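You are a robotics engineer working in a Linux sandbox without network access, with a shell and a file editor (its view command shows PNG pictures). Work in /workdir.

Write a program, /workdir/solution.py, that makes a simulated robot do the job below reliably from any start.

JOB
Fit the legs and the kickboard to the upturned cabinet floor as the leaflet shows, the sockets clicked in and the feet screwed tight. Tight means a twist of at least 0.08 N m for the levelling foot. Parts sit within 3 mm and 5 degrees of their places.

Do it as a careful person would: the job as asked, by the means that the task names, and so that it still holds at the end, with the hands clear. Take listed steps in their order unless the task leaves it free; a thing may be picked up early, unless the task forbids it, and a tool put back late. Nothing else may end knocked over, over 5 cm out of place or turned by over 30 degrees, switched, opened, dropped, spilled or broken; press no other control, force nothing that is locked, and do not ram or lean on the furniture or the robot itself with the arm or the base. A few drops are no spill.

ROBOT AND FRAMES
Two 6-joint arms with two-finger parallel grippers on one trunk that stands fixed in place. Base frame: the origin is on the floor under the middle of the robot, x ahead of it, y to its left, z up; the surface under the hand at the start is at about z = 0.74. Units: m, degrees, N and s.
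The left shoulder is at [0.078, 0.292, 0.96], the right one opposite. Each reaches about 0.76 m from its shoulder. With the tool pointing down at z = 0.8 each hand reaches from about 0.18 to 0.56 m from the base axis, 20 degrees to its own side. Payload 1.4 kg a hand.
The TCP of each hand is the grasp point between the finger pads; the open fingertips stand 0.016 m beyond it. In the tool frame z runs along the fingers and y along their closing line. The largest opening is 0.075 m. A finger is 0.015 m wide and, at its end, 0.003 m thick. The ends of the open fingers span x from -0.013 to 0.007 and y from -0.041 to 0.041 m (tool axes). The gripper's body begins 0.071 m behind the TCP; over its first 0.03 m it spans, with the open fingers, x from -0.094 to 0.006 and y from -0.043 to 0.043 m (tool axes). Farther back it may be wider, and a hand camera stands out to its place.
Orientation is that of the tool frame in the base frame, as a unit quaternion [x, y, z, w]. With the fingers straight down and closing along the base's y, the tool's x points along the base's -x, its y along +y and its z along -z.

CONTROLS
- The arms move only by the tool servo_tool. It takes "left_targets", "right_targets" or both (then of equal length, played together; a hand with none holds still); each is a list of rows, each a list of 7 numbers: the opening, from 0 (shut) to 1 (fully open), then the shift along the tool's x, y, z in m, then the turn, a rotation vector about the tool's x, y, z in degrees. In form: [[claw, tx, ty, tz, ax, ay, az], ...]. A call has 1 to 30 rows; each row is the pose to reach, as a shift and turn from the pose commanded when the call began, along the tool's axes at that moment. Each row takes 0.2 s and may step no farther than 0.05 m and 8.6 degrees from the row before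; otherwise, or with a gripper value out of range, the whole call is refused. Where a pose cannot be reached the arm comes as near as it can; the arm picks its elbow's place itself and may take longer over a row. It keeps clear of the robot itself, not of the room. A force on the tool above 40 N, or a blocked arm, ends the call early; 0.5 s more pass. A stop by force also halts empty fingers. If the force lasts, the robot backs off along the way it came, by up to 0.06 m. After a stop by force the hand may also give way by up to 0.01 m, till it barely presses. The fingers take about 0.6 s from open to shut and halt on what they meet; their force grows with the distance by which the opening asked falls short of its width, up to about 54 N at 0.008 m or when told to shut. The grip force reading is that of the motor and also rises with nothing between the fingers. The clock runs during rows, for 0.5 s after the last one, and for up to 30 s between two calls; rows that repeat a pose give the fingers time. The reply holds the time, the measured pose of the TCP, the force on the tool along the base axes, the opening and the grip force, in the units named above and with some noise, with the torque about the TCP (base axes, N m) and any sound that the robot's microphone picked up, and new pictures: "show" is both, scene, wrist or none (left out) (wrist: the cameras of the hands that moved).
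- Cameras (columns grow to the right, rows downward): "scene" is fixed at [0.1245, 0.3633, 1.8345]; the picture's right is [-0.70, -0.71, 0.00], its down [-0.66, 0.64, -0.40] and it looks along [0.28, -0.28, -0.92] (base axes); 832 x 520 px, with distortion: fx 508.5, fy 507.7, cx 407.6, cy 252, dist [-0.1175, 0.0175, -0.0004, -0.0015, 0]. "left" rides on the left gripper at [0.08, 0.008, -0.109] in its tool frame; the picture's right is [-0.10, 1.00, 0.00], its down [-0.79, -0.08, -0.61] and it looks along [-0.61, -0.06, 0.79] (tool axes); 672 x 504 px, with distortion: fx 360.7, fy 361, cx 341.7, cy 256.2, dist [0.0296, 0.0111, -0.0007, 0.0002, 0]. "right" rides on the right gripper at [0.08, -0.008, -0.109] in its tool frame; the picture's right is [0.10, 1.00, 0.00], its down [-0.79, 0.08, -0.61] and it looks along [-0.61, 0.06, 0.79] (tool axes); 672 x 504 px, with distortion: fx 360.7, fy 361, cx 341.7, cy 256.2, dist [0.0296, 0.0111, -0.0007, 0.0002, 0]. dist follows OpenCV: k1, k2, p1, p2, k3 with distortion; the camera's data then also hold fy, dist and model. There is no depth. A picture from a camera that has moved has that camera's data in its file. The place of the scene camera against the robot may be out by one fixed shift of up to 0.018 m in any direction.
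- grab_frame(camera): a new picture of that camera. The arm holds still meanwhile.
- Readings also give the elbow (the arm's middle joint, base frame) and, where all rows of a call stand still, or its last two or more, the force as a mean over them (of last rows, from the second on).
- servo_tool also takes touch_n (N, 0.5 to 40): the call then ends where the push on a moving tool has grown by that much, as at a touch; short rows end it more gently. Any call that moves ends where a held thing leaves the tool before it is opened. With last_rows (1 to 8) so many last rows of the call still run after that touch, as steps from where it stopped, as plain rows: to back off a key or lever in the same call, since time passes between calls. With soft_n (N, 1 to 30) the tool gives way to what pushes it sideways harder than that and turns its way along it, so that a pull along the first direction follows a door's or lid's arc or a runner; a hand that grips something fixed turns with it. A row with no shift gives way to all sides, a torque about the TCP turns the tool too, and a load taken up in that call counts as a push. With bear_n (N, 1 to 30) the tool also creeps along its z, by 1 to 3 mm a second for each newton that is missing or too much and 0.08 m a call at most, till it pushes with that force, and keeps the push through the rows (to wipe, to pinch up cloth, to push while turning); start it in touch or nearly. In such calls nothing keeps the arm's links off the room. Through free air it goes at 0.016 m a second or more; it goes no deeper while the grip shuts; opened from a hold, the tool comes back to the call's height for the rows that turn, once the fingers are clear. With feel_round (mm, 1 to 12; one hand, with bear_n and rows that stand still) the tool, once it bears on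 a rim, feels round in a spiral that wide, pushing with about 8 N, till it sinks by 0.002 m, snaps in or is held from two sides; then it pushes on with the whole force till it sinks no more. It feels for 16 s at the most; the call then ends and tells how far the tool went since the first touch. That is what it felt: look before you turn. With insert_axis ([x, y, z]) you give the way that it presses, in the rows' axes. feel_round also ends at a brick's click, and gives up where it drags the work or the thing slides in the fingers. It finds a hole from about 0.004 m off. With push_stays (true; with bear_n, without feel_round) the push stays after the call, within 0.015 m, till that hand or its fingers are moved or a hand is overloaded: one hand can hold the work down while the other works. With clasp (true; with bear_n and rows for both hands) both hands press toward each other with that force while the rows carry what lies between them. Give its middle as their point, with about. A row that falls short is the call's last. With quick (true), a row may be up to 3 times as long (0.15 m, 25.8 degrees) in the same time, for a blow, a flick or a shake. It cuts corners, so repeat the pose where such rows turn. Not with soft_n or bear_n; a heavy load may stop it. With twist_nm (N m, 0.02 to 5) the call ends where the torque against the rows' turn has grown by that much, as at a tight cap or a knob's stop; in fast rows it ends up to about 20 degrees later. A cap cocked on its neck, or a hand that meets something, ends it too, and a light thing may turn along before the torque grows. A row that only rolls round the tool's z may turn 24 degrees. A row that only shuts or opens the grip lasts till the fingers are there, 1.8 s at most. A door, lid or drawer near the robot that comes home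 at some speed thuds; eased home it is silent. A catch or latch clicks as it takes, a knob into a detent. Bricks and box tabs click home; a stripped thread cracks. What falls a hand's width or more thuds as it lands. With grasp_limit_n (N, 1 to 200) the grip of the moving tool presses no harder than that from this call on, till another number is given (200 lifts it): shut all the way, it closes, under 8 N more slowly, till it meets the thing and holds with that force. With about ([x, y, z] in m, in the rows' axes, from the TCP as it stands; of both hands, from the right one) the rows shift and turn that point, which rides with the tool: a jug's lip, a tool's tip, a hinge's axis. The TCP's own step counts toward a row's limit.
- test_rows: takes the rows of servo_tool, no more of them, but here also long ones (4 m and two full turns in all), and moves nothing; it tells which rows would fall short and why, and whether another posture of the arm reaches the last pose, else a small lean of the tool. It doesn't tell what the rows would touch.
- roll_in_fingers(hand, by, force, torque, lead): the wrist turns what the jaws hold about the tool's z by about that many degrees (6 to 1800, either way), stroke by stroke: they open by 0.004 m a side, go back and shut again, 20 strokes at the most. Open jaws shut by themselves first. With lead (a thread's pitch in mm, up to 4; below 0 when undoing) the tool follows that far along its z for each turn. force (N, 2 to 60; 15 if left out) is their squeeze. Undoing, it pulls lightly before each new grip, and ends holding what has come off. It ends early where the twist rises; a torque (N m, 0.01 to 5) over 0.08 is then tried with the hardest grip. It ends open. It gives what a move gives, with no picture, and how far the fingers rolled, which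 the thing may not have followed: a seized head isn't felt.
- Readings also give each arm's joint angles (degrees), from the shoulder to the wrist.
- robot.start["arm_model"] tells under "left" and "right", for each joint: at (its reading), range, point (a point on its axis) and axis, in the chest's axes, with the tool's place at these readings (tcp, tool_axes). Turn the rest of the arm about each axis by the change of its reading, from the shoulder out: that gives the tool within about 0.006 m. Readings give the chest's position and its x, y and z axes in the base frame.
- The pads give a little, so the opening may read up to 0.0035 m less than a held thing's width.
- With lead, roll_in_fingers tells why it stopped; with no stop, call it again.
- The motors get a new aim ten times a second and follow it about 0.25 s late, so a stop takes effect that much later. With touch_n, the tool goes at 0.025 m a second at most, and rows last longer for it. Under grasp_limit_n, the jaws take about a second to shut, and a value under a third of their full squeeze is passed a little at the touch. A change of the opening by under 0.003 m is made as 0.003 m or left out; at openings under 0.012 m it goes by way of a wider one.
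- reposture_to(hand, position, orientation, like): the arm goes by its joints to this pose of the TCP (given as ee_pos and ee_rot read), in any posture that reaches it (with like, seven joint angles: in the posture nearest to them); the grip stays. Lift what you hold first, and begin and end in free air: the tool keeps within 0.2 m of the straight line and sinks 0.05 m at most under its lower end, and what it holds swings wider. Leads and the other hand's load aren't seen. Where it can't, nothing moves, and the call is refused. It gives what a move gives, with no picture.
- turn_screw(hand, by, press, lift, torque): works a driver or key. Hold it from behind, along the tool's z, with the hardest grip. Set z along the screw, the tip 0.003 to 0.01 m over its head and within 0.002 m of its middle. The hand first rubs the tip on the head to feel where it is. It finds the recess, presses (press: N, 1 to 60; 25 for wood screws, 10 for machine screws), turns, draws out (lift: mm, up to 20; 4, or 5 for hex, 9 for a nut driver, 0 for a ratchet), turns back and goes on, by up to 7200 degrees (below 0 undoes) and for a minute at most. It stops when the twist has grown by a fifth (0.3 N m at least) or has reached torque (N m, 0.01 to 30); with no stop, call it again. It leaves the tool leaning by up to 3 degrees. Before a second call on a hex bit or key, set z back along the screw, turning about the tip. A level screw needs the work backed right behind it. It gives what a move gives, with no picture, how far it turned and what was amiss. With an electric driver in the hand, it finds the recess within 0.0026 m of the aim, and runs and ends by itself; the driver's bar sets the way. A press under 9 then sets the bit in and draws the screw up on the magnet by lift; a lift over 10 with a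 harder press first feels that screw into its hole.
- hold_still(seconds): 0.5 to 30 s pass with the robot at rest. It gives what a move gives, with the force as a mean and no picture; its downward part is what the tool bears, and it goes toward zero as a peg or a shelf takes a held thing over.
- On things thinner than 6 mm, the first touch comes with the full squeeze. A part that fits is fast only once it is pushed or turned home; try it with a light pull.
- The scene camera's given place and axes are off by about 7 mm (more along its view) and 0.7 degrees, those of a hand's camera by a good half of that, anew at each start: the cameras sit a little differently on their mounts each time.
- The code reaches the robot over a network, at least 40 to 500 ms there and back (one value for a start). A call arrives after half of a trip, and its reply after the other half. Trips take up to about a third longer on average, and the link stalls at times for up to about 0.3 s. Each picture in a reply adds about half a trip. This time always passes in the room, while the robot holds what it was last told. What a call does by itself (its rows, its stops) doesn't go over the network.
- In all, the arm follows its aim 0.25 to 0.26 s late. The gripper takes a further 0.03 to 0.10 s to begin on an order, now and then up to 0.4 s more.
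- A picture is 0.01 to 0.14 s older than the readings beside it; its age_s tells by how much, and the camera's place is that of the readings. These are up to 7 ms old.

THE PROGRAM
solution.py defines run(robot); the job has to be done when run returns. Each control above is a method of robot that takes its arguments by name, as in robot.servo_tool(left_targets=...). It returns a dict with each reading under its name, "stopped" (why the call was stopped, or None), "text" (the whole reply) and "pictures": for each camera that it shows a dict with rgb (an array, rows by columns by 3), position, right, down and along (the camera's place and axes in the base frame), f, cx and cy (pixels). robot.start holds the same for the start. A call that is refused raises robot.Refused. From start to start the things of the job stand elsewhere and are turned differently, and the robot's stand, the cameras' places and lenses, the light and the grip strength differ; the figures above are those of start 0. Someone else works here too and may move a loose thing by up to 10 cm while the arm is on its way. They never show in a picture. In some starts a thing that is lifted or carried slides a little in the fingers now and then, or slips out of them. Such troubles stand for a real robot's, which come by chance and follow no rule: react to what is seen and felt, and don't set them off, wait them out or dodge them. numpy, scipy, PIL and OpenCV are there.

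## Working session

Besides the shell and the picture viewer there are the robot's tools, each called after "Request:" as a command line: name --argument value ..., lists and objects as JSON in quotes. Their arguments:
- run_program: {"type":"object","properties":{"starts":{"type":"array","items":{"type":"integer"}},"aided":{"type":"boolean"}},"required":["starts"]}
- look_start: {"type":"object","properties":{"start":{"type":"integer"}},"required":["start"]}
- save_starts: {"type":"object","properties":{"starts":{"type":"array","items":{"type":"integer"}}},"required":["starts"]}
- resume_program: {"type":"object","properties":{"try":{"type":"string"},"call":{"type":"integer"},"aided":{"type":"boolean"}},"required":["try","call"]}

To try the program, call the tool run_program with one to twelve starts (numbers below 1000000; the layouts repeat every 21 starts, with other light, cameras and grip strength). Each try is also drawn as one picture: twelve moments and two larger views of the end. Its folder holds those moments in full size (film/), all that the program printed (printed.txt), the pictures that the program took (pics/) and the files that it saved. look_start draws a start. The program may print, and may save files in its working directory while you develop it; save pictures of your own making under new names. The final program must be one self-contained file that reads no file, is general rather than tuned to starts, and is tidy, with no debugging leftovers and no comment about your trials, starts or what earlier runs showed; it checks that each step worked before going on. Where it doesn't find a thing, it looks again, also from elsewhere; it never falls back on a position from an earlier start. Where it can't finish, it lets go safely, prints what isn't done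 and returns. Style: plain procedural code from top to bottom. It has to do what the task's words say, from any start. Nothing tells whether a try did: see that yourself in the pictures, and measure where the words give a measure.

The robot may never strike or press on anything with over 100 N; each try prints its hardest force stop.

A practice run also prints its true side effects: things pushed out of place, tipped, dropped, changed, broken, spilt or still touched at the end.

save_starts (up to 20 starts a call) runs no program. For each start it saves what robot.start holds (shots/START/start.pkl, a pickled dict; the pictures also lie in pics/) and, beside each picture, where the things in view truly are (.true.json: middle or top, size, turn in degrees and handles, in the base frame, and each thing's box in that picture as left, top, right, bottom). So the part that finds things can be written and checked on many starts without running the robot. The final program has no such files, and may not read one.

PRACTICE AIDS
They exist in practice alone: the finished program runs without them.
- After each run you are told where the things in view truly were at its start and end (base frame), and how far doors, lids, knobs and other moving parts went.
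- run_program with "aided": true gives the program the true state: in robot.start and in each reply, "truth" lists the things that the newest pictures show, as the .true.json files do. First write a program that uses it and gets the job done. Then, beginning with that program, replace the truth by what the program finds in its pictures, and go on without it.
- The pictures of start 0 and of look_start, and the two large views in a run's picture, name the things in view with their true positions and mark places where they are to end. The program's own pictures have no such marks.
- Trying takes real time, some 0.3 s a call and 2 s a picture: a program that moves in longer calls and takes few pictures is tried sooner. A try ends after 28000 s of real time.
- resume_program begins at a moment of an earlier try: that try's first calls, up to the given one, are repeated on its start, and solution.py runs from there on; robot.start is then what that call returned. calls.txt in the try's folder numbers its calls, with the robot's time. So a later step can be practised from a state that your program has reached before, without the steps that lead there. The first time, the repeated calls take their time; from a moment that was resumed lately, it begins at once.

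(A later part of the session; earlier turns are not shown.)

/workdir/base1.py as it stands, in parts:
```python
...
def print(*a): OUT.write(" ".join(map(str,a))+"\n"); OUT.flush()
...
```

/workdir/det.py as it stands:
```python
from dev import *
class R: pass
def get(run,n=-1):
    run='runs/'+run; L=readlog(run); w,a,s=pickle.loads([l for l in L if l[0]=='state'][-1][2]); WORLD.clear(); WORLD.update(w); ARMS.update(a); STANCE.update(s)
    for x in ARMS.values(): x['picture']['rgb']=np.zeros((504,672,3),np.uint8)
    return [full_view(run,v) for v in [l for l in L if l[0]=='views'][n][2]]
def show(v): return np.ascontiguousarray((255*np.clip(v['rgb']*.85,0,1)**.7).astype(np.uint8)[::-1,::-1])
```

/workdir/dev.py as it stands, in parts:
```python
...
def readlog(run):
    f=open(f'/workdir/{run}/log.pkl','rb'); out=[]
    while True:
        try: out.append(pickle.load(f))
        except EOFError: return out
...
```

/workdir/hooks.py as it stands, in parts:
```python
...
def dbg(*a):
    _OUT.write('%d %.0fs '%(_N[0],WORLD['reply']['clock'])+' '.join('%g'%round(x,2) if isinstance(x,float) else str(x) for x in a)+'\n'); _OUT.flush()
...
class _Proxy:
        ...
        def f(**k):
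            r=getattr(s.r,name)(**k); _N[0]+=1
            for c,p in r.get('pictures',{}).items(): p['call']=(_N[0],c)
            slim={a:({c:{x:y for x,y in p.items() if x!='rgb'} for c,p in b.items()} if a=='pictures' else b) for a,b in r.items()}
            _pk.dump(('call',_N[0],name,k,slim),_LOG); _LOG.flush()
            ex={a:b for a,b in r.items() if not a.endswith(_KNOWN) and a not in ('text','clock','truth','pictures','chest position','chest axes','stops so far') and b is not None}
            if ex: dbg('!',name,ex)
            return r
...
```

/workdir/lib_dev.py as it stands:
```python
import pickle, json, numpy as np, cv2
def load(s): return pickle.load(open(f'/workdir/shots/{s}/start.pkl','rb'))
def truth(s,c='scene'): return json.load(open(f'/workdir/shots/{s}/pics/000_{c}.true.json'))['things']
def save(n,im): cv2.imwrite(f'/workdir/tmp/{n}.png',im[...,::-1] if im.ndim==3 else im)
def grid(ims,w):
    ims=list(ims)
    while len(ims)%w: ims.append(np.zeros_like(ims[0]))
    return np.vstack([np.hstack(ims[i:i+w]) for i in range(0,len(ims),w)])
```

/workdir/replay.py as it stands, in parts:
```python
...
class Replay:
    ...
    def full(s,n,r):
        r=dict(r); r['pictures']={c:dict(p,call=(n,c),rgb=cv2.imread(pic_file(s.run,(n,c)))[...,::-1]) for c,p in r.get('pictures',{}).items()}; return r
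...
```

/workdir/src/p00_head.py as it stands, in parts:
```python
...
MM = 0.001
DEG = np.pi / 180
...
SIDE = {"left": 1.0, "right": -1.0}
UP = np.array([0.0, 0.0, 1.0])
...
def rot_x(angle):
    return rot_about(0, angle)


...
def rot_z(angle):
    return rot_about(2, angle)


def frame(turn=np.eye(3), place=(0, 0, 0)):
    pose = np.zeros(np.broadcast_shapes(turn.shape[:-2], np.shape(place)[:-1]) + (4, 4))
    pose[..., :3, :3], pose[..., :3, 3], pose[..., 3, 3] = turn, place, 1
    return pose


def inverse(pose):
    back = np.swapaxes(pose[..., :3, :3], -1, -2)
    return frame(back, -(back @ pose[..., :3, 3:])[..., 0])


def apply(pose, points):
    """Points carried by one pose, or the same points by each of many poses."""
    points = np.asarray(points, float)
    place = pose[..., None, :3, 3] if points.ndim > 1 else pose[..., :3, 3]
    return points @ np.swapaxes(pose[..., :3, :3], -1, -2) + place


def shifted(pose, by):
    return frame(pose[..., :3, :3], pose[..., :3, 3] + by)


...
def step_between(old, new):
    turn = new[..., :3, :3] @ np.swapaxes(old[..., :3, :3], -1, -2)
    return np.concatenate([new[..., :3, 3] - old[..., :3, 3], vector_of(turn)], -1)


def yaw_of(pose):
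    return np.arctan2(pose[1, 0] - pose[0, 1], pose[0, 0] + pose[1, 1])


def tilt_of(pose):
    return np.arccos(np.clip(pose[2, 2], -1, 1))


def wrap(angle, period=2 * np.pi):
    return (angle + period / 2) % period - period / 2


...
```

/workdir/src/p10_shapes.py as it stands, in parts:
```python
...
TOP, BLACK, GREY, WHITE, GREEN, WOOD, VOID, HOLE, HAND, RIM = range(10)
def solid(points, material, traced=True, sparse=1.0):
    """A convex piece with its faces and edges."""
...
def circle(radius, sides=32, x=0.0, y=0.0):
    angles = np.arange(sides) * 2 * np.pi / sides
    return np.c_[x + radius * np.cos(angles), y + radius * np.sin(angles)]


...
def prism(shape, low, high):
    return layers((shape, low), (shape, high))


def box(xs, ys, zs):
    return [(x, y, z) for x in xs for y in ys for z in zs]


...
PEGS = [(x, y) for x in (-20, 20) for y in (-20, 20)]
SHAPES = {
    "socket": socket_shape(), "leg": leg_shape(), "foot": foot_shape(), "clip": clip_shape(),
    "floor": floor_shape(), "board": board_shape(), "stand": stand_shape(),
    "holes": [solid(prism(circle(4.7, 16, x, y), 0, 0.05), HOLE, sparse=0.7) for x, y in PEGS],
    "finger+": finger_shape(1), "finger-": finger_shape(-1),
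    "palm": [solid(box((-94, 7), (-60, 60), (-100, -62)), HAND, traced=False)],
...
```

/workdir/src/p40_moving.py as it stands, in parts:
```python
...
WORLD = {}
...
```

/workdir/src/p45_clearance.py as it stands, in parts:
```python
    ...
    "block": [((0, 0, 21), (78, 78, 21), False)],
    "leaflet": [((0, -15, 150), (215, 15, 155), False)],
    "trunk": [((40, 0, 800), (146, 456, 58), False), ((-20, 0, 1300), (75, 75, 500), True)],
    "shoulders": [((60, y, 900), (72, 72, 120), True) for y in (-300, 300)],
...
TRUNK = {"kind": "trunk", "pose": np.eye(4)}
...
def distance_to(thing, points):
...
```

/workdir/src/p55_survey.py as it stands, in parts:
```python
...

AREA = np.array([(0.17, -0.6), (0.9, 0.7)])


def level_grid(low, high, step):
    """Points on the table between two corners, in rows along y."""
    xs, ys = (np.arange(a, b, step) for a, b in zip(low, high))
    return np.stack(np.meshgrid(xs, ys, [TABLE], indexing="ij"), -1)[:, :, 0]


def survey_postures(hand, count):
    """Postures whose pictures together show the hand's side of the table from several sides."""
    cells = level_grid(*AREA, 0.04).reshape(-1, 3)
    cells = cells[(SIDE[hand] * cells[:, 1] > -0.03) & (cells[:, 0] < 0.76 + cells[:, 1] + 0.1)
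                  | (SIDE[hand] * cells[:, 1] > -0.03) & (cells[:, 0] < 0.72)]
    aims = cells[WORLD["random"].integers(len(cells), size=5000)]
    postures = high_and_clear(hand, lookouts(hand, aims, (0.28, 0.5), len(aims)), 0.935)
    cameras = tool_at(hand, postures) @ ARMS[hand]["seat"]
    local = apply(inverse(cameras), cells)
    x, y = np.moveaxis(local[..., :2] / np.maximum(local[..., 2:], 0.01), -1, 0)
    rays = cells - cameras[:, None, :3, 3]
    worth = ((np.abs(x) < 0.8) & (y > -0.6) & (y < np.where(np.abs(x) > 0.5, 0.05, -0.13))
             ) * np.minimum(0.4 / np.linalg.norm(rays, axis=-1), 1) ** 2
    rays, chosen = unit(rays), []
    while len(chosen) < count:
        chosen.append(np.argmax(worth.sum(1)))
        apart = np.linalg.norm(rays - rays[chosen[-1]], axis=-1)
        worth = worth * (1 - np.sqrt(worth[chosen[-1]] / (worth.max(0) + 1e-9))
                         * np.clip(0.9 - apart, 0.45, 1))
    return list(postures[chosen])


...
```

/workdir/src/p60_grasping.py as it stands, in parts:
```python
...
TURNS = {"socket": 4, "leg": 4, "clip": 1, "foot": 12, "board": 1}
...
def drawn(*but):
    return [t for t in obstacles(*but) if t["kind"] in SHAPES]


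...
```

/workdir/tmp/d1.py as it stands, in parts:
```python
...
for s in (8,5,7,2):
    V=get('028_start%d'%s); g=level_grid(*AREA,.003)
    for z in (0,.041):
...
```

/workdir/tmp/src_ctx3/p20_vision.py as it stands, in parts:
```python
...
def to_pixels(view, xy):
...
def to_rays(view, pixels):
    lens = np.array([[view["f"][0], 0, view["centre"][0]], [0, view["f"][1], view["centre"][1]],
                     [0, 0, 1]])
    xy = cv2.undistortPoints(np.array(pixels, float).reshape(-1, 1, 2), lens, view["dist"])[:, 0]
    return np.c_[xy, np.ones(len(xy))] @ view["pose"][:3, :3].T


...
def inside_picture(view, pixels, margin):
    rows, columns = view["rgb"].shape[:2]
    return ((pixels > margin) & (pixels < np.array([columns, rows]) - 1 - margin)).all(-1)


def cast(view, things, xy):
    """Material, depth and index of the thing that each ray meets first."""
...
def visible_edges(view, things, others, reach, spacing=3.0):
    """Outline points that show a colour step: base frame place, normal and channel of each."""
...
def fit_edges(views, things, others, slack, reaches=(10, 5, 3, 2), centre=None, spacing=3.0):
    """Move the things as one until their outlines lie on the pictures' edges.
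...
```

View /workdir/tmp/a.png

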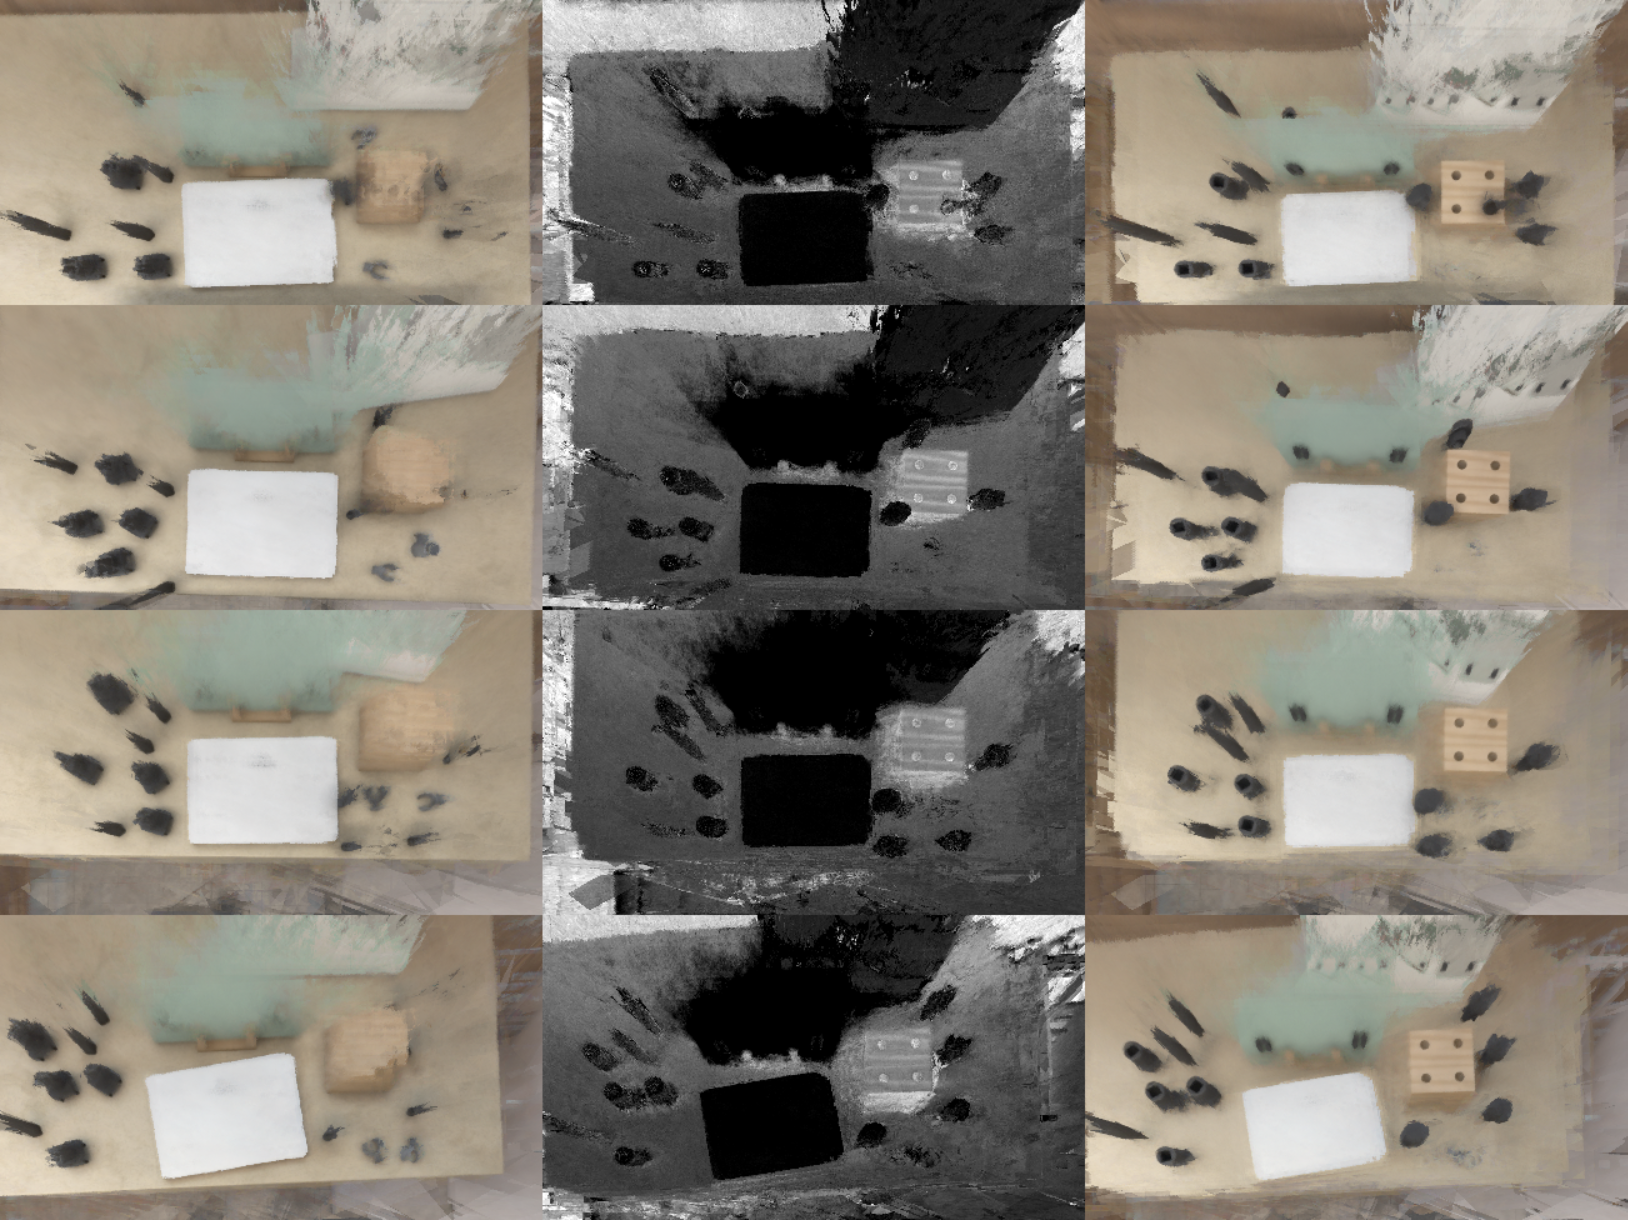

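```bash
cd /workdir; grep -l -i "leaflet\|sheet\|manual" shots/*/pics/*.true.json | head -3; python3 - <<'E'
from dev import *
import glob
names={}
for r in sorted(glob.glob('runs/028*'))+['runs/022_start0','runs/022_start11']:
    for l in readlog(r):
        t=l[4].get('truth',[]) if l[0]=='call' else []
        for x in t:
            if x['name'] not in ('cabinet leg','leg socket','levelling foot','plinth clip','cabinet floor','green kickboard'): names[r,x['name']]=x
for k,v in names.items(): print(k,v)
E
python3 - <<'E'
s=open('/workdir/src/p10_shapes.py').read()
s=s.replace('''    "holes": [''','''    "block": [solid(box((-78, 78), (-78, 78), (0, 41)), WOOD)] + [
        solid(prism(circle(11.5, 16, 2 * x, 2 * y), 41, 41.05), HOLE) for x, y in PEGS],
    "leaflet": [solid(box((-210, 210), (-12, 0), (0, 297)), WHITE)],
    "trunk": [solid(box((-100, 180), (-450, 450), (745, 850)), HAND, traced=False)],
    "holes": [''')
open('/workdir/src/p10_shapes.py','w').write(s)
E
cat >> src/p55_survey.py <<'E'
def colour_maps(view, things):
    """Where a view shows each colour, and how far it sees there before a known thing; half size."""
    red, green, blue = cv2.split(cv2.GaussianBlur(view["rgb"], (0, 0), 1.0)[::2, ::2] + 0.02)
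    pixels = 2 * np.indices(red.shape)[::-1].reshape(2, -1).T
    rays = to_rays(view, pixels) @ view["pose"][:3, :3]
    material, depth, _ = (a.reshape(red.shape) for a in cast(view, things + view["own"], rays[:, :2]))
    level = (red + green + blue) / 3
    cool, verdant = red < 1.28 * blue, green > 1.08 * red
    masks = {GREEN: verdant, WOOD: red > 1.25 * green, WHITE: cool & ~verdant,
             TOP: ~cool & (red < 1.25 * green),
             BLACK: cool & ~verdant & (level < np.where(material == WHITE, 0.55, 1.5))}
    depth = np.where(ndimage.maximum_filter(material == HAND, 9),
                     ndimage.minimum_filter(depth, 9), ndimage.minimum_filter(depth, 3))
    maps = {colour: np.where(ndimage.maximum_filter(mask, 2), 1, -1) for colour, mask in masks.items()}
    for colour in (GREEN, WOOD, WHITE, TOP):
        maps[colour][cool & (level < 0.33) & ~masks[colour]] = 0
    return maps, depth


def evidence(views, things, points, colours):
    """Per colour, from -1 to 1, whether each point is of it in all the views that see the point."""
    hits, misses = np.zeros((2, len(colours), len(points)))
    points = points.astype(np.float32)
    for view in views:
        maps, depth = colour_maps(view, things)
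        local = apply(inverse(view["pose"]).astype(np.float32), points)
        seen = np.nonzero((np.abs(local[:, 0]) < local[:, 2]) & (np.abs(local[:, 1]) < 0.75 * local[:, 2]))[0]
        pixels = to_pixels(view, local[seen, :2] / local[seen, 2:])
        inside = inside_picture(view, pixels, 2)
        seen, (column, row) = seen[inside], np.rint(pixels[inside] / 2).astype(int).T
        clear = local[seen, 2] < depth[row, column]
        seen, column, row = seen[clear], column[clear], row[clear]
        weight = np.minimum(0.45 / local[seen, 2], 1) ** 2
        for k, colour in enumerate(colours):
            value = maps[colour][row, column]
            hits[k, seen] += weight * (value > 0)
            misses[k, seen] += weight * (value < 0)
    doubt = misses / (0.6 + 0.12 * hits)
    return (2 * np.exp(-doubt) - 1) * (1 - np.exp(-(hits + misses) / 0.8))


def resting(kind, turn):
    """The pose in which a thing, turned so, just touches the level plane z = 0."""
    points = np.vstack([piece["points"] for piece in SHAPES[kind]])
    return frame(turn, -(points @ turn.T)[:, 2].min() * UP)


def rests_of(kind):
    """The ways in which a thing may lie, in groups that differ by more than their heading."""
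    ways = {"socket": [(0, 90, 15), (180, 90, 15), (105, 360, 20)],
            "leg": [(0, 1, 1), (180, 1, 1), (90, 360, 15)],
            "foot": [(0, 1, 1), (180, 1, 1), (50, 360, 20), (68, 360, 20), (85, 360, 20)],
            "clip": [(0, 360, 15)], "board": [(0, 180, 3)], "block": [(0, 90, 3)],
            "leaflet": [(26, 360, 3)]}
    return [[resting(kind, rot_z(yaw * DEG) @ rot_x(tilt * DEG)) for yaw in range(0, period, step)]
            for tilt, period, step in ways[kind]]


def template(kind, pose, layers_):
    """Weights on the volume's cells: for inside the thing, against just outside of it."""
    points = apply(pose, np.vstack([piece["points"] for piece in SHAPES[kind]]))
    half = int(np.abs(points[:, :2]).max() / CELL) + 4
    heights = np.nonzero(LEVELS[layers_] < points[:, 2].max() + 0.016)[0]
    across = np.arange(-half, half + 1) * CELL
    cells = np.stack(np.meshgrid(across, across, LEVELS[layers_][heights], indexing="ij"), -1)
    local = apply(inverse(pose), cells.reshape(-1, 3))
    gap = np.min([(local @ piece["planes"][:, :3].T + piece["planes"][:, 3]).max(1)
                  for piece in SHAPES[kind]], 0).reshape(cells.shape[:3])
    inside, shell = gap < 0.0005, (gap > 0.005) & (gap < 0.014)
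    return (inside / inside.sum() - shell / shell.sum()).astype(np.float32) / 2


def match(volume, kind, rests, layers_=slice(None), raised=0):
    """For each place on the table, the best score of these rests and the index of that rest."""
    scores = []
    for pose in rests:
        weights = template(kind, pose, layers_)
        slabs = volume[:, :, raised:][:, :, layers_]
        scores.append(sum(cv2.filter2D(slabs[:, :, k], -1, weights[:, :, k], borderType=cv2.BORDER_CONSTANT)
                          for k in range(min(weights.shape[2], slabs.shape[2]))))
    return np.max(scores, 0), np.argmax(scores, 0)


CELL = 0.005
LEVELS = (np.arange(27) + 0.7) * CELL
PLACES = level_grid(*AREA, CELL)


def volumes(views, things, colours):
    points = (PLACES[:, :, None] + LEVELS[:, None] * UP).reshape(-1, 3)
    return evidence(views, things, points, colours).astype(np.float32).reshape(
        len(colours), *PLACES.shape[:2], len(LEVELS))


E
cat > tmp/d2.py <<'E'
import sys,time; sys.path.insert(0,'/workdir')
from det import *
ims=[]
def pic(a): return np.repeat(np.clip(a*127+127,0,255)[::-1,::-1,None],3,2).astype(np.uint8)
for s in (8,5,7,2):
    V=get('028_start%d'%s); t=time.time(); K=[TRUNK,WORLD['floor']]
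    vol=volumes(V,K,(GREEN,WOOD,WHITE)); t1=time.time()
    for kind,v,lay in (('board',vol[0],slice(1,None,4)),('block',vol[1],slice(5,12,2)),('leaflet',vol[2],slice(1,8,3))):
        R_=rests_of(kind)[0]; sc,ix=match(v,kind,R_,lay); c=np.unravel_index(sc.argmax(),sc.shape); K.append({'kind':kind,'pose':shifted(R_[ix[c]],PLACES[c])}); print(s,kind,'%.2f'%sc.max(),PLACES[c],yaw_of(K[-1]['pose'])/DEG)
    t2=time.time(); b=volumes(V,K,(BLACK,))[0]; print(t1-t,t2-t1,time.time()-t2)
    ims+=[pic(vol[0][...,15]),pic(vol[1][...,7]),pic(vol[2][...,2]),pic(b[...,2]),pic(b[...,6]),pic(b[...,11])]
save('a',grid(ims,6))
E
python3 tmp/d2.py
```

```text
shots/39/pics/000_left.true.json
shots/39/pics/000_right.true.json
shots/39/pics/000_scene.true.json
('runs/028_start9', 'leaflet') {'name': 'leaflet', 'centre': [0.782, -0.074, 0.873], 'size': [0.42, 0.193, 0.265], 'yaw': -88.0, 'tilt': 0, 'foot_top_z': [0.74, 1.005]}
('runs/022_start0', 'leaflet') {'name': 'leaflet', 'centre': [0.763, -0.21, 0.873], 'size': [0.42, 0.193, 0.265], 'yaw': -91.0, 'tilt': 0, 'foot_top_z': [0.74, 1.005]}
8 board 0.39 [0.52 0.09 0.74] 90.0
8 block 0.13 [0.88 0.25 0.74] 39.0
8 leaflet 0.27 [0.22 0.04 0.74] 90.0
5.481600046157837 3.079376697540283 5.552702903747559
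5 board 0.39 [0.56 0.07 0.74] 87.0
5 block 0.08 [0.35 0.4  0.74] 29.999999999999996
5 leaflet 0.33 [0.21 0.28 0.74] -90.00000000000001
5.4054529666900635 3.0819694995880127 5.3151209354400635
7 board 0.37 [0.67 0.08 0.74] 93.0
7 block 0.06 [0.44 0.36 0.74] 0.0
7 leaflet 0.28 [0.33 0.03 0.74] 90.0
5.373604774475098 3.045804738998413 5.5098254680633545
2 board 0.40 [0.61 0.16 0.74] 93.0
2 block 0.08 [0.53 0.51 0.74] 14.999999999999998
2 leaflet 0.30 [0.29 0.16 0.74] 99.0
5.211212396621704 2.996127128601074 5.145722389221191
```

View /workdir/tmp/a.png

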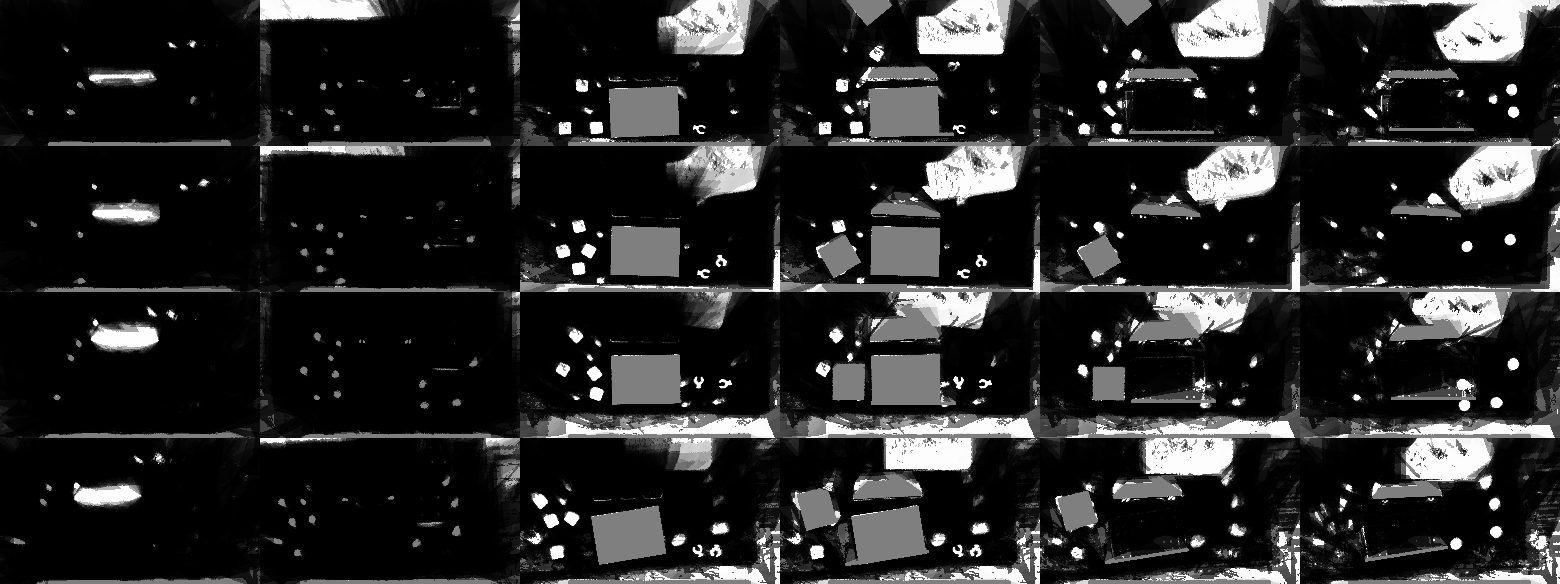

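```bash
cd /workdir; cat > tmp/d3.py <<'E'
import sys,time; sys.path.insert(0,'/workdir')
from det import *
for s in range(11):
    V=get('028_start%d'%s); P=PLACES.reshape(-1,3)+.041*UP; C=[]
    for v in V:
        L=apply(inverse(v['pose']),P); xy=L[:,:2]/np.maximum(L[:,2:],.01); U=to_pixels(v,xy); ok=inside_picture(v,U,2)&(np.abs(xy).max(1)<1.2)
        ok[ok]=cast(v,v['own']+[TRUNK],xy[ok])[2]<0
        c=np.full((len(P),3),np.nan,np.float32); u=U[ok].round().astype(int); c[ok]=cv2.GaussianBlur(v['rgb'],(0,0),1.5)[u[:,1],u[:,0]]+.02; C.append(c)
    C=np.array(C); M=np.nan_to_num(np.nanmedian(C,0),nan=.5).reshape(PLACES.shape); lv=M.mean(2)
    hole=cv2.blur(lv,(9,9))-cv2.blur(lv,(3,3)); sc=np.min([np.roll(hole,(a,b),(0,1)) for a in (-8,8) for b in (-8,8)],0); c=np.unravel_index(sc.argmax(),sc.shape)
    b={'kind':'block','pose':frame(place=PLACES[c])}
    fs=[fit_edges([v],[b],[],np.r_[.01,.01,.003,.002,.002,.1],(10,5,3,2)) for v in V[-10:]]; fs=[f for f in fs if f['share']>.5 and f['count']>30]
    d=np.abs(P-PLACES[c])[:,:2].max(1); out=[]
    for h in (slice(0,22),slice(22,None)):
      for m in (d<.07,(d>.13)&(d<.25)):
        x=C[h][:,m].reshape(-1,3); x=x[x[:,0]>1.3*x[:,2]]; out.append(np.percentile(x[:,0]/x[:,1],(10,50,90)))
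    print(s,'%.2f'%sc.max(),PLACES[c][:2],*out,len(fs),np.median([np.r_[f['pose'][2,3]*1000,yaw_of(f['pose'])/DEG,f['share']] for f in fs],0) if fs else '')
E
python3 tmp/d3.py 2>&1 | grep -v -i "warn\|nanmedian"
```

```text
0 0.23 [ 0.45 -0.28] [1.18 1.2  1.23] [1.11 1.12 1.15] [1.18 1.2  1.24] [1.11 1.13 1.16] 8 [740.74  -0.16   1.  ]
1 0.22 [ 0.5  -0.17] [1.17 1.19 1.22] [1.11 1.13 1.16] [1.17 1.19 1.23] [1.1  1.12 1.16] 9 [739.83   0.71   1.  ]
2 0.19 [ 0.55 -0.15] [1.18 1.2  1.22] [1.1  1.14 1.21] [1.16 1.19 1.22] [1.1  1.13 1.21] 9 [740.23   2.71   1.  ]
3 0.19 [ 0.54 -0.23] [1.22 1.23 1.25] [1.14 1.15 1.17] [1.21 1.23 1.28] [1.13 1.15 1.18] 9 [740.29   0.08   1.  ]
4 0.22 [ 0.55 -0.22] [1.18 1.19 1.21] [1.1  1.12 1.15] [1.18 1.2  1.23] [1.11 1.13 1.16] 9 [740.15   1.46   1.  ]
5 0.24 [ 0.48 -0.24] [1.19 1.21 1.24] [1.12 1.13 1.15] [1.2  1.22 1.25] [1.1  1.12 1.15] 8 [739.77  -1.61   1.  ]
6 0.20 [ 0.55 -0.17] [1.19 1.21 1.23] [1.1  1.13 1.15] [1.2  1.23 1.26] [1.11 1.14 1.16] 9 [740.98   1.57   1.  ]
7 0.18 [ 0.59 -0.24] [1.19 1.2  1.22] [1.11 1.14 1.18] [1.18 1.2  1.23] [1.11 1.13 1.17] 9 [739.55  -0.51   1.  ]
8 0.15 [ 0.44 -0.22] [1.18 1.2  1.23] [1.1  1.14 1.17] [1.18 1.2  1.24] [1.1  1.13 1.17] 8 [741.01   0.56   0.75]
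9 0.19 [ 0.51 -0.11] [1.19 1.22 1.26] [1.11 1.13 1.2 ] [1.21 1.24 1.27] [1.12 1.15 1.17] 7 [739.07   1.88   1.  ]
10 0.22 [ 0.49 -0.18] [1.18 1.19 1.22] [1.1  1.12 1.16] [1.18 1.19 1.22] [1.1  1.13 1.16] 8 [741.35  -0.61   1.  ]
```

```bash
cd /workdir; python3 - <<'E'
s=open('src/p10_shapes.py').read()
s=s.replace('''    "leaflet": [solid(box((-210, 210), (-12, 0), (0, 297)), WHITE)],
''','''    "leaflet": [solid(box((-210, 210), (-97, 97), [0]) + box((-210, 210), [0], [265]), WHITE)],
''')
open('src/p10_shapes.py','w').write(s)
s=open('src/p45_clearance.py').read()
s=s.replace('''    "leaflet": [((0, -15, 150), (215, 15, 155), False)],
''','''    "leaflet": [((0, 0, z + 19), (215, 97 - 0.36 * z, 19), False) for z in range(0, 265, 38)],
''')
open('src/p45_clearance.py','w').write(s)
s=open('src/p55_survey.py').read()
s=s[:s.index('def colour_maps')]
s=s.replace('''AREA = np.array([(0.17, -0.6), (0.9, 0.7)])


def level_grid''','''def level_grid''')
s=s.replace('''def survey_postures''','''AREA = np.array([(0.15, -0.62), (0.95, 0.72)])
CELL = 0.005
PLACES = level_grid(*AREA, CELL)
LEVELS = (np.arange(26) + 0.7) * CELL
COUNTS = {"socket": 4, "leg": 4, "clip": 2, "foot": 4, "board": 1}
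# The ways in which a thing may lie: tilt, and the range and step of its headings.
RESTS = {"socket": [(0, 90, 15), (180, 90, 15), (105, 360, 20)],
         "leg": [(0, 1, 1), (180, 1, 1), (90, 360, 15)],
         "foot": [(0, 1, 1), (180, 1, 1), (50, 360, 20), (68, 360, 20), (85, 360, 20)],
         "clip": [(0, 360, 15)], "board": [(0, 180, 3)], "block": [(0, 90, 3)],
         "leaflet": [(0, 180, 3)]}


def survey_postures''')
s=s.replace('''    cells = cells[(SIDE[hand] * cells[:, 1] > -0.03) & (cells[:, 0] < 0.76 + cells[:, 1] + 0.1)
                  | (SIDE[hand] * cells[:, 1] > -0.03) & (cells[:, 0] < 0.72)]
''','''    cells = cells[(SIDE[hand] * cells[:, 1] > -0.03) & (cells[:, 0] < 0.79 + 0.07 * SIDE[hand])]
''')
s+='''def colour_maps(view, things):
    """Where a view shows each colour, and how far it sees there before a known thing; half size."""
    red, green, blue = cv2.split(cv2.GaussianBlur(view["rgb"], (0, 0), 1.0)[::2, ::2] + 0.02)
    rays = to_rays(view, 2 * np.indices(red.shape)[::-1].reshape(2, -1).T) @ view["pose"][:3, :3]
    material, depth, _ = (a.reshape(red.shape) for a in cast(view, things + view["own"], rays[:, :2]))
    level = (red + green + blue) / 3
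    cool, verdant = red < 1.28 * blue, green > 1.08 * red
    masks = {GREEN: verdant, WOOD: red > 1.16 * green, WHITE: cool & ~verdant,
             TOP: ~cool & (red < 1.22 * green),
             BLACK: cool & ~verdant & (level < np.where(material == WHITE, 0.55, 1.5))}
    unknown = np.where(cool & (level < 0.33), 0, -1)
    maps = {colour: np.where(ndimage.maximum_filter(mask, 2), 1, unknown)
            for colour, mask in masks.items()}
    return maps, np.where(ndimage.maximum_filter(material == HAND, 9),
                          ndimage.minimum_filter(depth, 9), ndimage.minimum_filter(depth, 3))


def volumes(views, things, colours):
    """Per colour and cell over the table, how well the views agree that the cell is of it."""
    points = (PLACES[:, :, None] + LEVELS[:, None] * UP).reshape(-1, 3).astype(np.float32)
    hits, misses = np.zeros((2, len(colours), len(points)), np.float32)
    for view in views:
        maps, depth = colour_maps(view, things + [TRUNK])
        back = inverse(view["pose"]).astype(np.float32)
        x, y, z = back[:3, :3] @ points.T + back[:3, 3:]
        seen = np.nonzero((np.abs(x) < z) & (np.abs(y) < 0.75 * z))[0]
        pixels = to_pixels(view, np.c_[x[seen], y[seen]] / z[seen, None])
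        inside = inside_picture(view, pixels, 2)
        seen, (column, row) = seen[inside], np.rint(pixels[inside] / 2).astype(int).T
        weight = np.minimum(0.45 / z[seen], 1) ** 2 * (z[seen] < depth[row, column])
        for k, colour in enumerate(colours):
            value = maps[colour][row, column]
            hits[k, seen] += weight * (value > 0)
            misses[k, seen] += weight * (value < 0)
    agreement = np.exp(-misses / (0.6 + 0.12 * hits)) * (hits + 0.2) / (hits + 0.6)
    return agreement.reshape(len(colours), *PLACES.shape[:2], len(LEVELS))


def corners(kind):
    return np.vstack([piece["points"] for piece in SHAPES[kind]])


def resting(kind, turn):
    """The pose in which a thing, turned so, just touches the level plane z = 0."""
    return frame(turn, -(corners(kind) @ turn.T)[:, 2].min() * UP)


def template(kind, pose, levels):
    """Weights on cells: for those inside the thing, against those just outside of it."""
    points = apply(pose, corners(kind))
    half = int(np.abs(points[:, :2]).max() / CELL) + 4
    across = np.arange(-half, half + 1) * CELL
    cells = np.stack(np.meshgrid(across, across, levels[levels < points[:, 2].max() + 0.016],
                                 indexing="ij"), -1)
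    local = apply(inverse(pose), cells.reshape(-1, 3))
    gap = np.min([(local @ piece["planes"][:, :3].T + piece["planes"][:, 3]).max(1)
                  for piece in SHAPES[kind]], 0).reshape(cells.shape[:3])
    inside, shell = gap < 0.0005, (gap > 0.005) & (gap < 0.014)
    return (inside / inside.sum() - shell / shell.sum()).astype(np.float32)


def match(volume, kind, rest, levels=slice(None), raises=(0,)):
    """For each place on the table, the best score of a way to lie, and the pose that has it."""
    tilt, period, step = rest
    scores, poses = [], []
    for yaw in range(0, period, step):
        pose = resting(kind, rot_z(yaw * DEG) @ rot_x(tilt * DEG))
        weights = template(kind, pose, LEVELS[levels])
        for raised in raises:
            slabs = np.moveaxis(volume[:, :, raised:][:, :, levels], 2, 0)
            scores.append(sum(cv2.filter2D(slab, -1, weight, borderType=cv2.BORDER_REPLICATE)
                              for slab, weight in zip(slabs, np.moveaxis(weights, 2, 0))))
            poses.append(shifted(pose, raised * CELL * UP))
    return np.max(scores, 0) * WORLD["table"], shifted(np.array(poses)[np.argmax(scores, 0)], PLACES)


def peak(scores):
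    return np.unravel_index(scores.argmax(), scores.shape)


def confirm(views, thing, slack):
    """Fit a thing in the views that show it best. Returns it with the share of edges that agree."""
    others = drawn()
    counts = np.array([len(visible_edges(view, [thing], others, 4, 6.0)[0]) for view in views])
    views = [views[k] for k in np.argsort(-counts)[:5] if counts[k] > max(0.4 * counts.max(), 4)]
    thing = dict(thing, pose=fit_edges(views, [thing], others, slack, (8, 5, 4))["pose"])
    fits = [fit_edges([view], [thing], others, slack / 2, (4, 2), spacing=2.0) for view in views]
    return thing, np.mean([fit["share"] for fit in fits] or [0.0])


def find_table(volume):
    """Mark the places that lie on the table top."""
    labels, _ = ndimage.label(ndimage.binary_opening(volume[:, :, 0] > 0.6, iterations=2))
    sizes = np.bincount(labels.ravel())
    cells = np.argwhere((labels > 0) & (sizes[labels] > 0.1 * sizes[1:].max()))
    WORLD["table"] = cv2.fillConvexPoly(np.zeros(labels.shape, np.uint8),
                                        cv2.convexHull(cells[:, ::-1].astype(np.int32)), 1) > 0


def find_fixture(views, volume, kind, levels):
    """The block or the board, from the best places of its colour."""
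    scores, poses = match(volume, kind, RESTS[kind][0], levels, (0, 3) if kind == "board" else (0,))
    for _ in range(8):
        pose = poses[peak(scores)]
        slack = np.r_[0.01, 0.01, 0.01 if kind == "board" else 0.001, 0.003, 0.003, 0.06]
        found = [confirm(views, {"kind": kind, "pose": pose @ frame(rot_z(turn))}, slack)
                 for turn in (0, np.pi)]
        dbg("fixture", kind, scores.max(), [round(float(f[1]), 2) for f in found])  #D
        thing, share = max(found, key=lambda pair: pair[1])
        if share > 0.55:
            return thing
        scores[np.linalg.norm(PLACES - pose[:3, 3], axis=-1) < 0.03] = 0
    return None


def find_parts(views, volume):
    """Add the loose parts, the clearest first."""
    maps = [(kind, rest[0], *match(volume, kind, rest, raises=(0, 3)))
            for kind in ("socket", "leg", "clip", "foot") for rest in RESTS[kind]]
    while True:
        maps = [m for m in maps if len(things_of(m[0])) < COUNTS[m[0]]]
        best = max(maps, key=lambda m: m[2].max(), default=None)
        if best is None or best[2].max() < 0.3:
            return
        middle = middle_of({"kind": best[0], "pose": best[3][peak(best[2])]})
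        found = []
        for kind, tilt, scores, poses in maps:
            near = scores * (np.linalg.norm(middle_of({"kind": kind, "pose": poses}) - middle, axis=-1) < 0.025)
            if near.max() > 0.6 * best[2].max():
                lean = 0.2 if tilt % 180 else 0.02
                thing, share = confirm(views, {"kind": kind, "pose": poses[peak(near)]},
                                       np.r_[0.006, 0.006, 0.006, lean, lean, 0.2])
                found.append((share + 0.5 * near.max(), share, thing, tilt))
        found.sort(key=lambda f: -f[0])
        dbg("part", (middle / MM).round(), [(f[2]["kind"], f[3], round(float(f[1]), 2), round(float(f[0] - f[1]) * 2, 2)) for f in found[:3]])  #D
        _, share, thing, _ = found[0]
        if share > 0.55:
            WORLD["things"].append(thing)
        for kind, _, scores, poses in maps:
            middles = middle_of({"kind": kind, "pose": poses})
            scores[np.linalg.norm((middles - middle)[..., :2], axis=-1) < 0.02] = 0
            if share > 0.55:
                scores[distance_to(thing, middles) < 0.014] = 0


def things_of(kind):
    return [t for t in WORLD["things"] if t["kind"] == kind]


def middle_of(thing):
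    points = corners(thing["kind"])
    return apply(thing["pose"], (0, 0, (points[:, 2].min() + points[:, 2].max()) / 2))


def survey(views):
    top, green, wood, white = volumes(views, drawn(), (TOP, GREEN, WOOD, WHITE))
    find_table(top)
    scores, poses = match(white, "leaflet", RESTS["leaflet"][0], slice(1, 8, 3))
    dbg("leaflet", scores.max(), poses[peak(scores)][:2, 3], yaw_of(poses[peak(scores)]) / DEG)  #D
    WORLD["things"].append({"kind": "leaflet", "pose": poses[peak(scores)]})
    WORLD["things"] += [t for t in (find_fixture(views, green, "board", slice(1, None, 4)),
                                    find_fixture(views, wood, "block", slice(5, 12, 2))) if t]
    find_parts(views, volumes(views, drawn(), (BLACK,))[0])


'''
open('src/p55_survey.py','w').write(s)
E
cat > tmp/d4.py <<'E'
import sys,time; sys.path.insert(0,'/workdir')
from det import *
import dev, fake
dev.dbg=lambda *a: print('  ',*a) if '-v' in sys.argv else None
for s in [int(a) for a in sys.argv[1:] if a!='-v']:
    V=get('028_start%d'%s); t=time.time(); survey(V); th=fake.things_of(s)
    G=WORLD['floor']['pose']@inverse([t for t in th if t['kind']=='floor'][0]['pose']); out=[]
    for x in th:
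        c=things_of(x['kind']); P=G@x['pose']
        if x['kind']=='floor': continue
        m=min(c,key=lambda y:np.linalg.norm(y['pose'][:2,3]-P[:2,3]),default=None)
        if m is None: out.append(x['kind']+' NONE'); continue
        d=step_between(P,m['pose']); dy=wrap(yaw_of(m['pose'])-yaw_of(P),2*np.pi/TURNS[x['kind']])/DEG
        if np.hypot(*d[:2])>.004 or abs(d[2])>.003 or tilt_of(m['pose'])>3*DEG or (abs(dy)>5 and x['kind'] not in('foot','leg')): out.append('%s %s y%.0f t%.0f'%(x['kind'],(d[:3]*1000).round(),dy,tilt_of(m['pose'])/DEG))
    print(s,'%.0fs'%(time.time()-t),len(WORLD['things']),out)
E
python3 tmp/d4.py 8 -v
```

```text
   leaflet 0.36999947 [0.37 0.06] 93.0
   fixture board 0.38801184 [0.78, 0.84]
   fixture block 0.4444473 [0.62, 0.61]
   part [ 250. -210.  748.] [('clip', 0, 0.79, 0.91)]
   part [ 565. -160.  748.] [('clip', 0, 0.81, 0.78)]
   part [ 340. -370.  772.] [('foot', 0, 0.87, 0.77), ('foot', 50, 0.53, 0.65), ('foot', 68, 0.52, 0.51)]
   part [ 450. -360.  772.] [('foot', 0, 0.97, 0.75), ('foot', 50, 0.59, 0.59), ('foot', 68, 0.44, 0.48)]
   part [260. 315. 759.] [('socket', 0, 0.98, 0.73), ('socket', 180, 0.59, 0.65), ('socket', 105, 0.45, 0.66)]
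   part [470. 385. 759.] [('socket', 0, 0.97, 0.7), ('socket', 180, 0.48, 0.62), ('foot', 68, 0.43, 0.65)]
   part [255. 475. 774.] [('socket', 0, 0.93, 0.64), ('socket', 180, 0.41, 0.62), ('foot', 180, 0.37, 0.59)]
   part [ 400. -270.  787.] [('foot', 0, 0.99, 0.63)]
   part [625. 215. 759.] [('socket', 0, 0.91, 0.62), ('socket', 105, 0.45, 0.59), ('foot', 68, 0.44, 0.59)]
   part [335. 345. 802.] [('leg', 0, 0.88, 0.61), ('leg', 180, 0.62, 0.62), ('foot', 85, 0.32, 0.51)]
   part [470. 300. 802.] [('leg', 0, 0.74, 0.61), ('leg', 180, 0.69, 0.6), ('foot', 0, 0.25, 0.46)]
   part [335. 545. 802.] [('leg', 0, 0.69, 0.56), ('leg', 180, 0.67, 0.55), ('foot', 0, 0.28, 0.41)]
   part [524. 260. 760.] [('foot', 85, 0.47, 0.48), ('foot', 50, 0.42, 0.45), ('foot', 68, 0.35, 0.5)]
   part [650. 370. 788.] [('leg', 0, 0.93, 0.49), ('leg', 180, 0.83, 0.47), ('foot', 180, 0.37, 0.32)]
   part [500. 254. 765.] [('foot', 85, 0.49, 0.46), ('foot', 180, 0.44, 0.33), ('foot', 0, 0.37, 0.32)]
   part [367. 346. 765.] [('foot', 68, 0.42, 0.43), ('foot', 85, 0.34, 0.44), ('foot', 180, 0.36, 0.35)]
   part [510. 277. 760.] [('foot', 180, 0.44, 0.33), ('foot', 0, 0.37, 0.32), ('foot', 85, 0.31, 0.42)]
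   part [359. 365. 775.] [('foot', 68, 0.42, 0.43), ('foot', 85, 0.39, 0.42), ('foot', 180, 0.36, 0.35)]
   part [ 364. -355.  775.] [('foot', 68, 0.43, 0.43), ('foot', 85, 0.33, 0.31)]
   part [341. 375. 765.] [('foot', 85, 0.39, 0.42), ('foot', 68, 0.32, 0.35)]
   part [ 364. -385.  775.] [('foot', 68, 0.38, 0.41), ('foot', 85, 0.39, 0.29)]
   part [ 474. -345.  775.] [('foot', 50, 0.71, 0.34), ('foot', 68, 0.6, 0.41), ('foot', 85, 0.37, 0.31)]
8 41s 18 ['leg [-0.  3.  5.] y24 t0', 'leg [-0.  2.  6.] y11 t0', 'foot [ -23. -155.   30.] y-13 t1']
```

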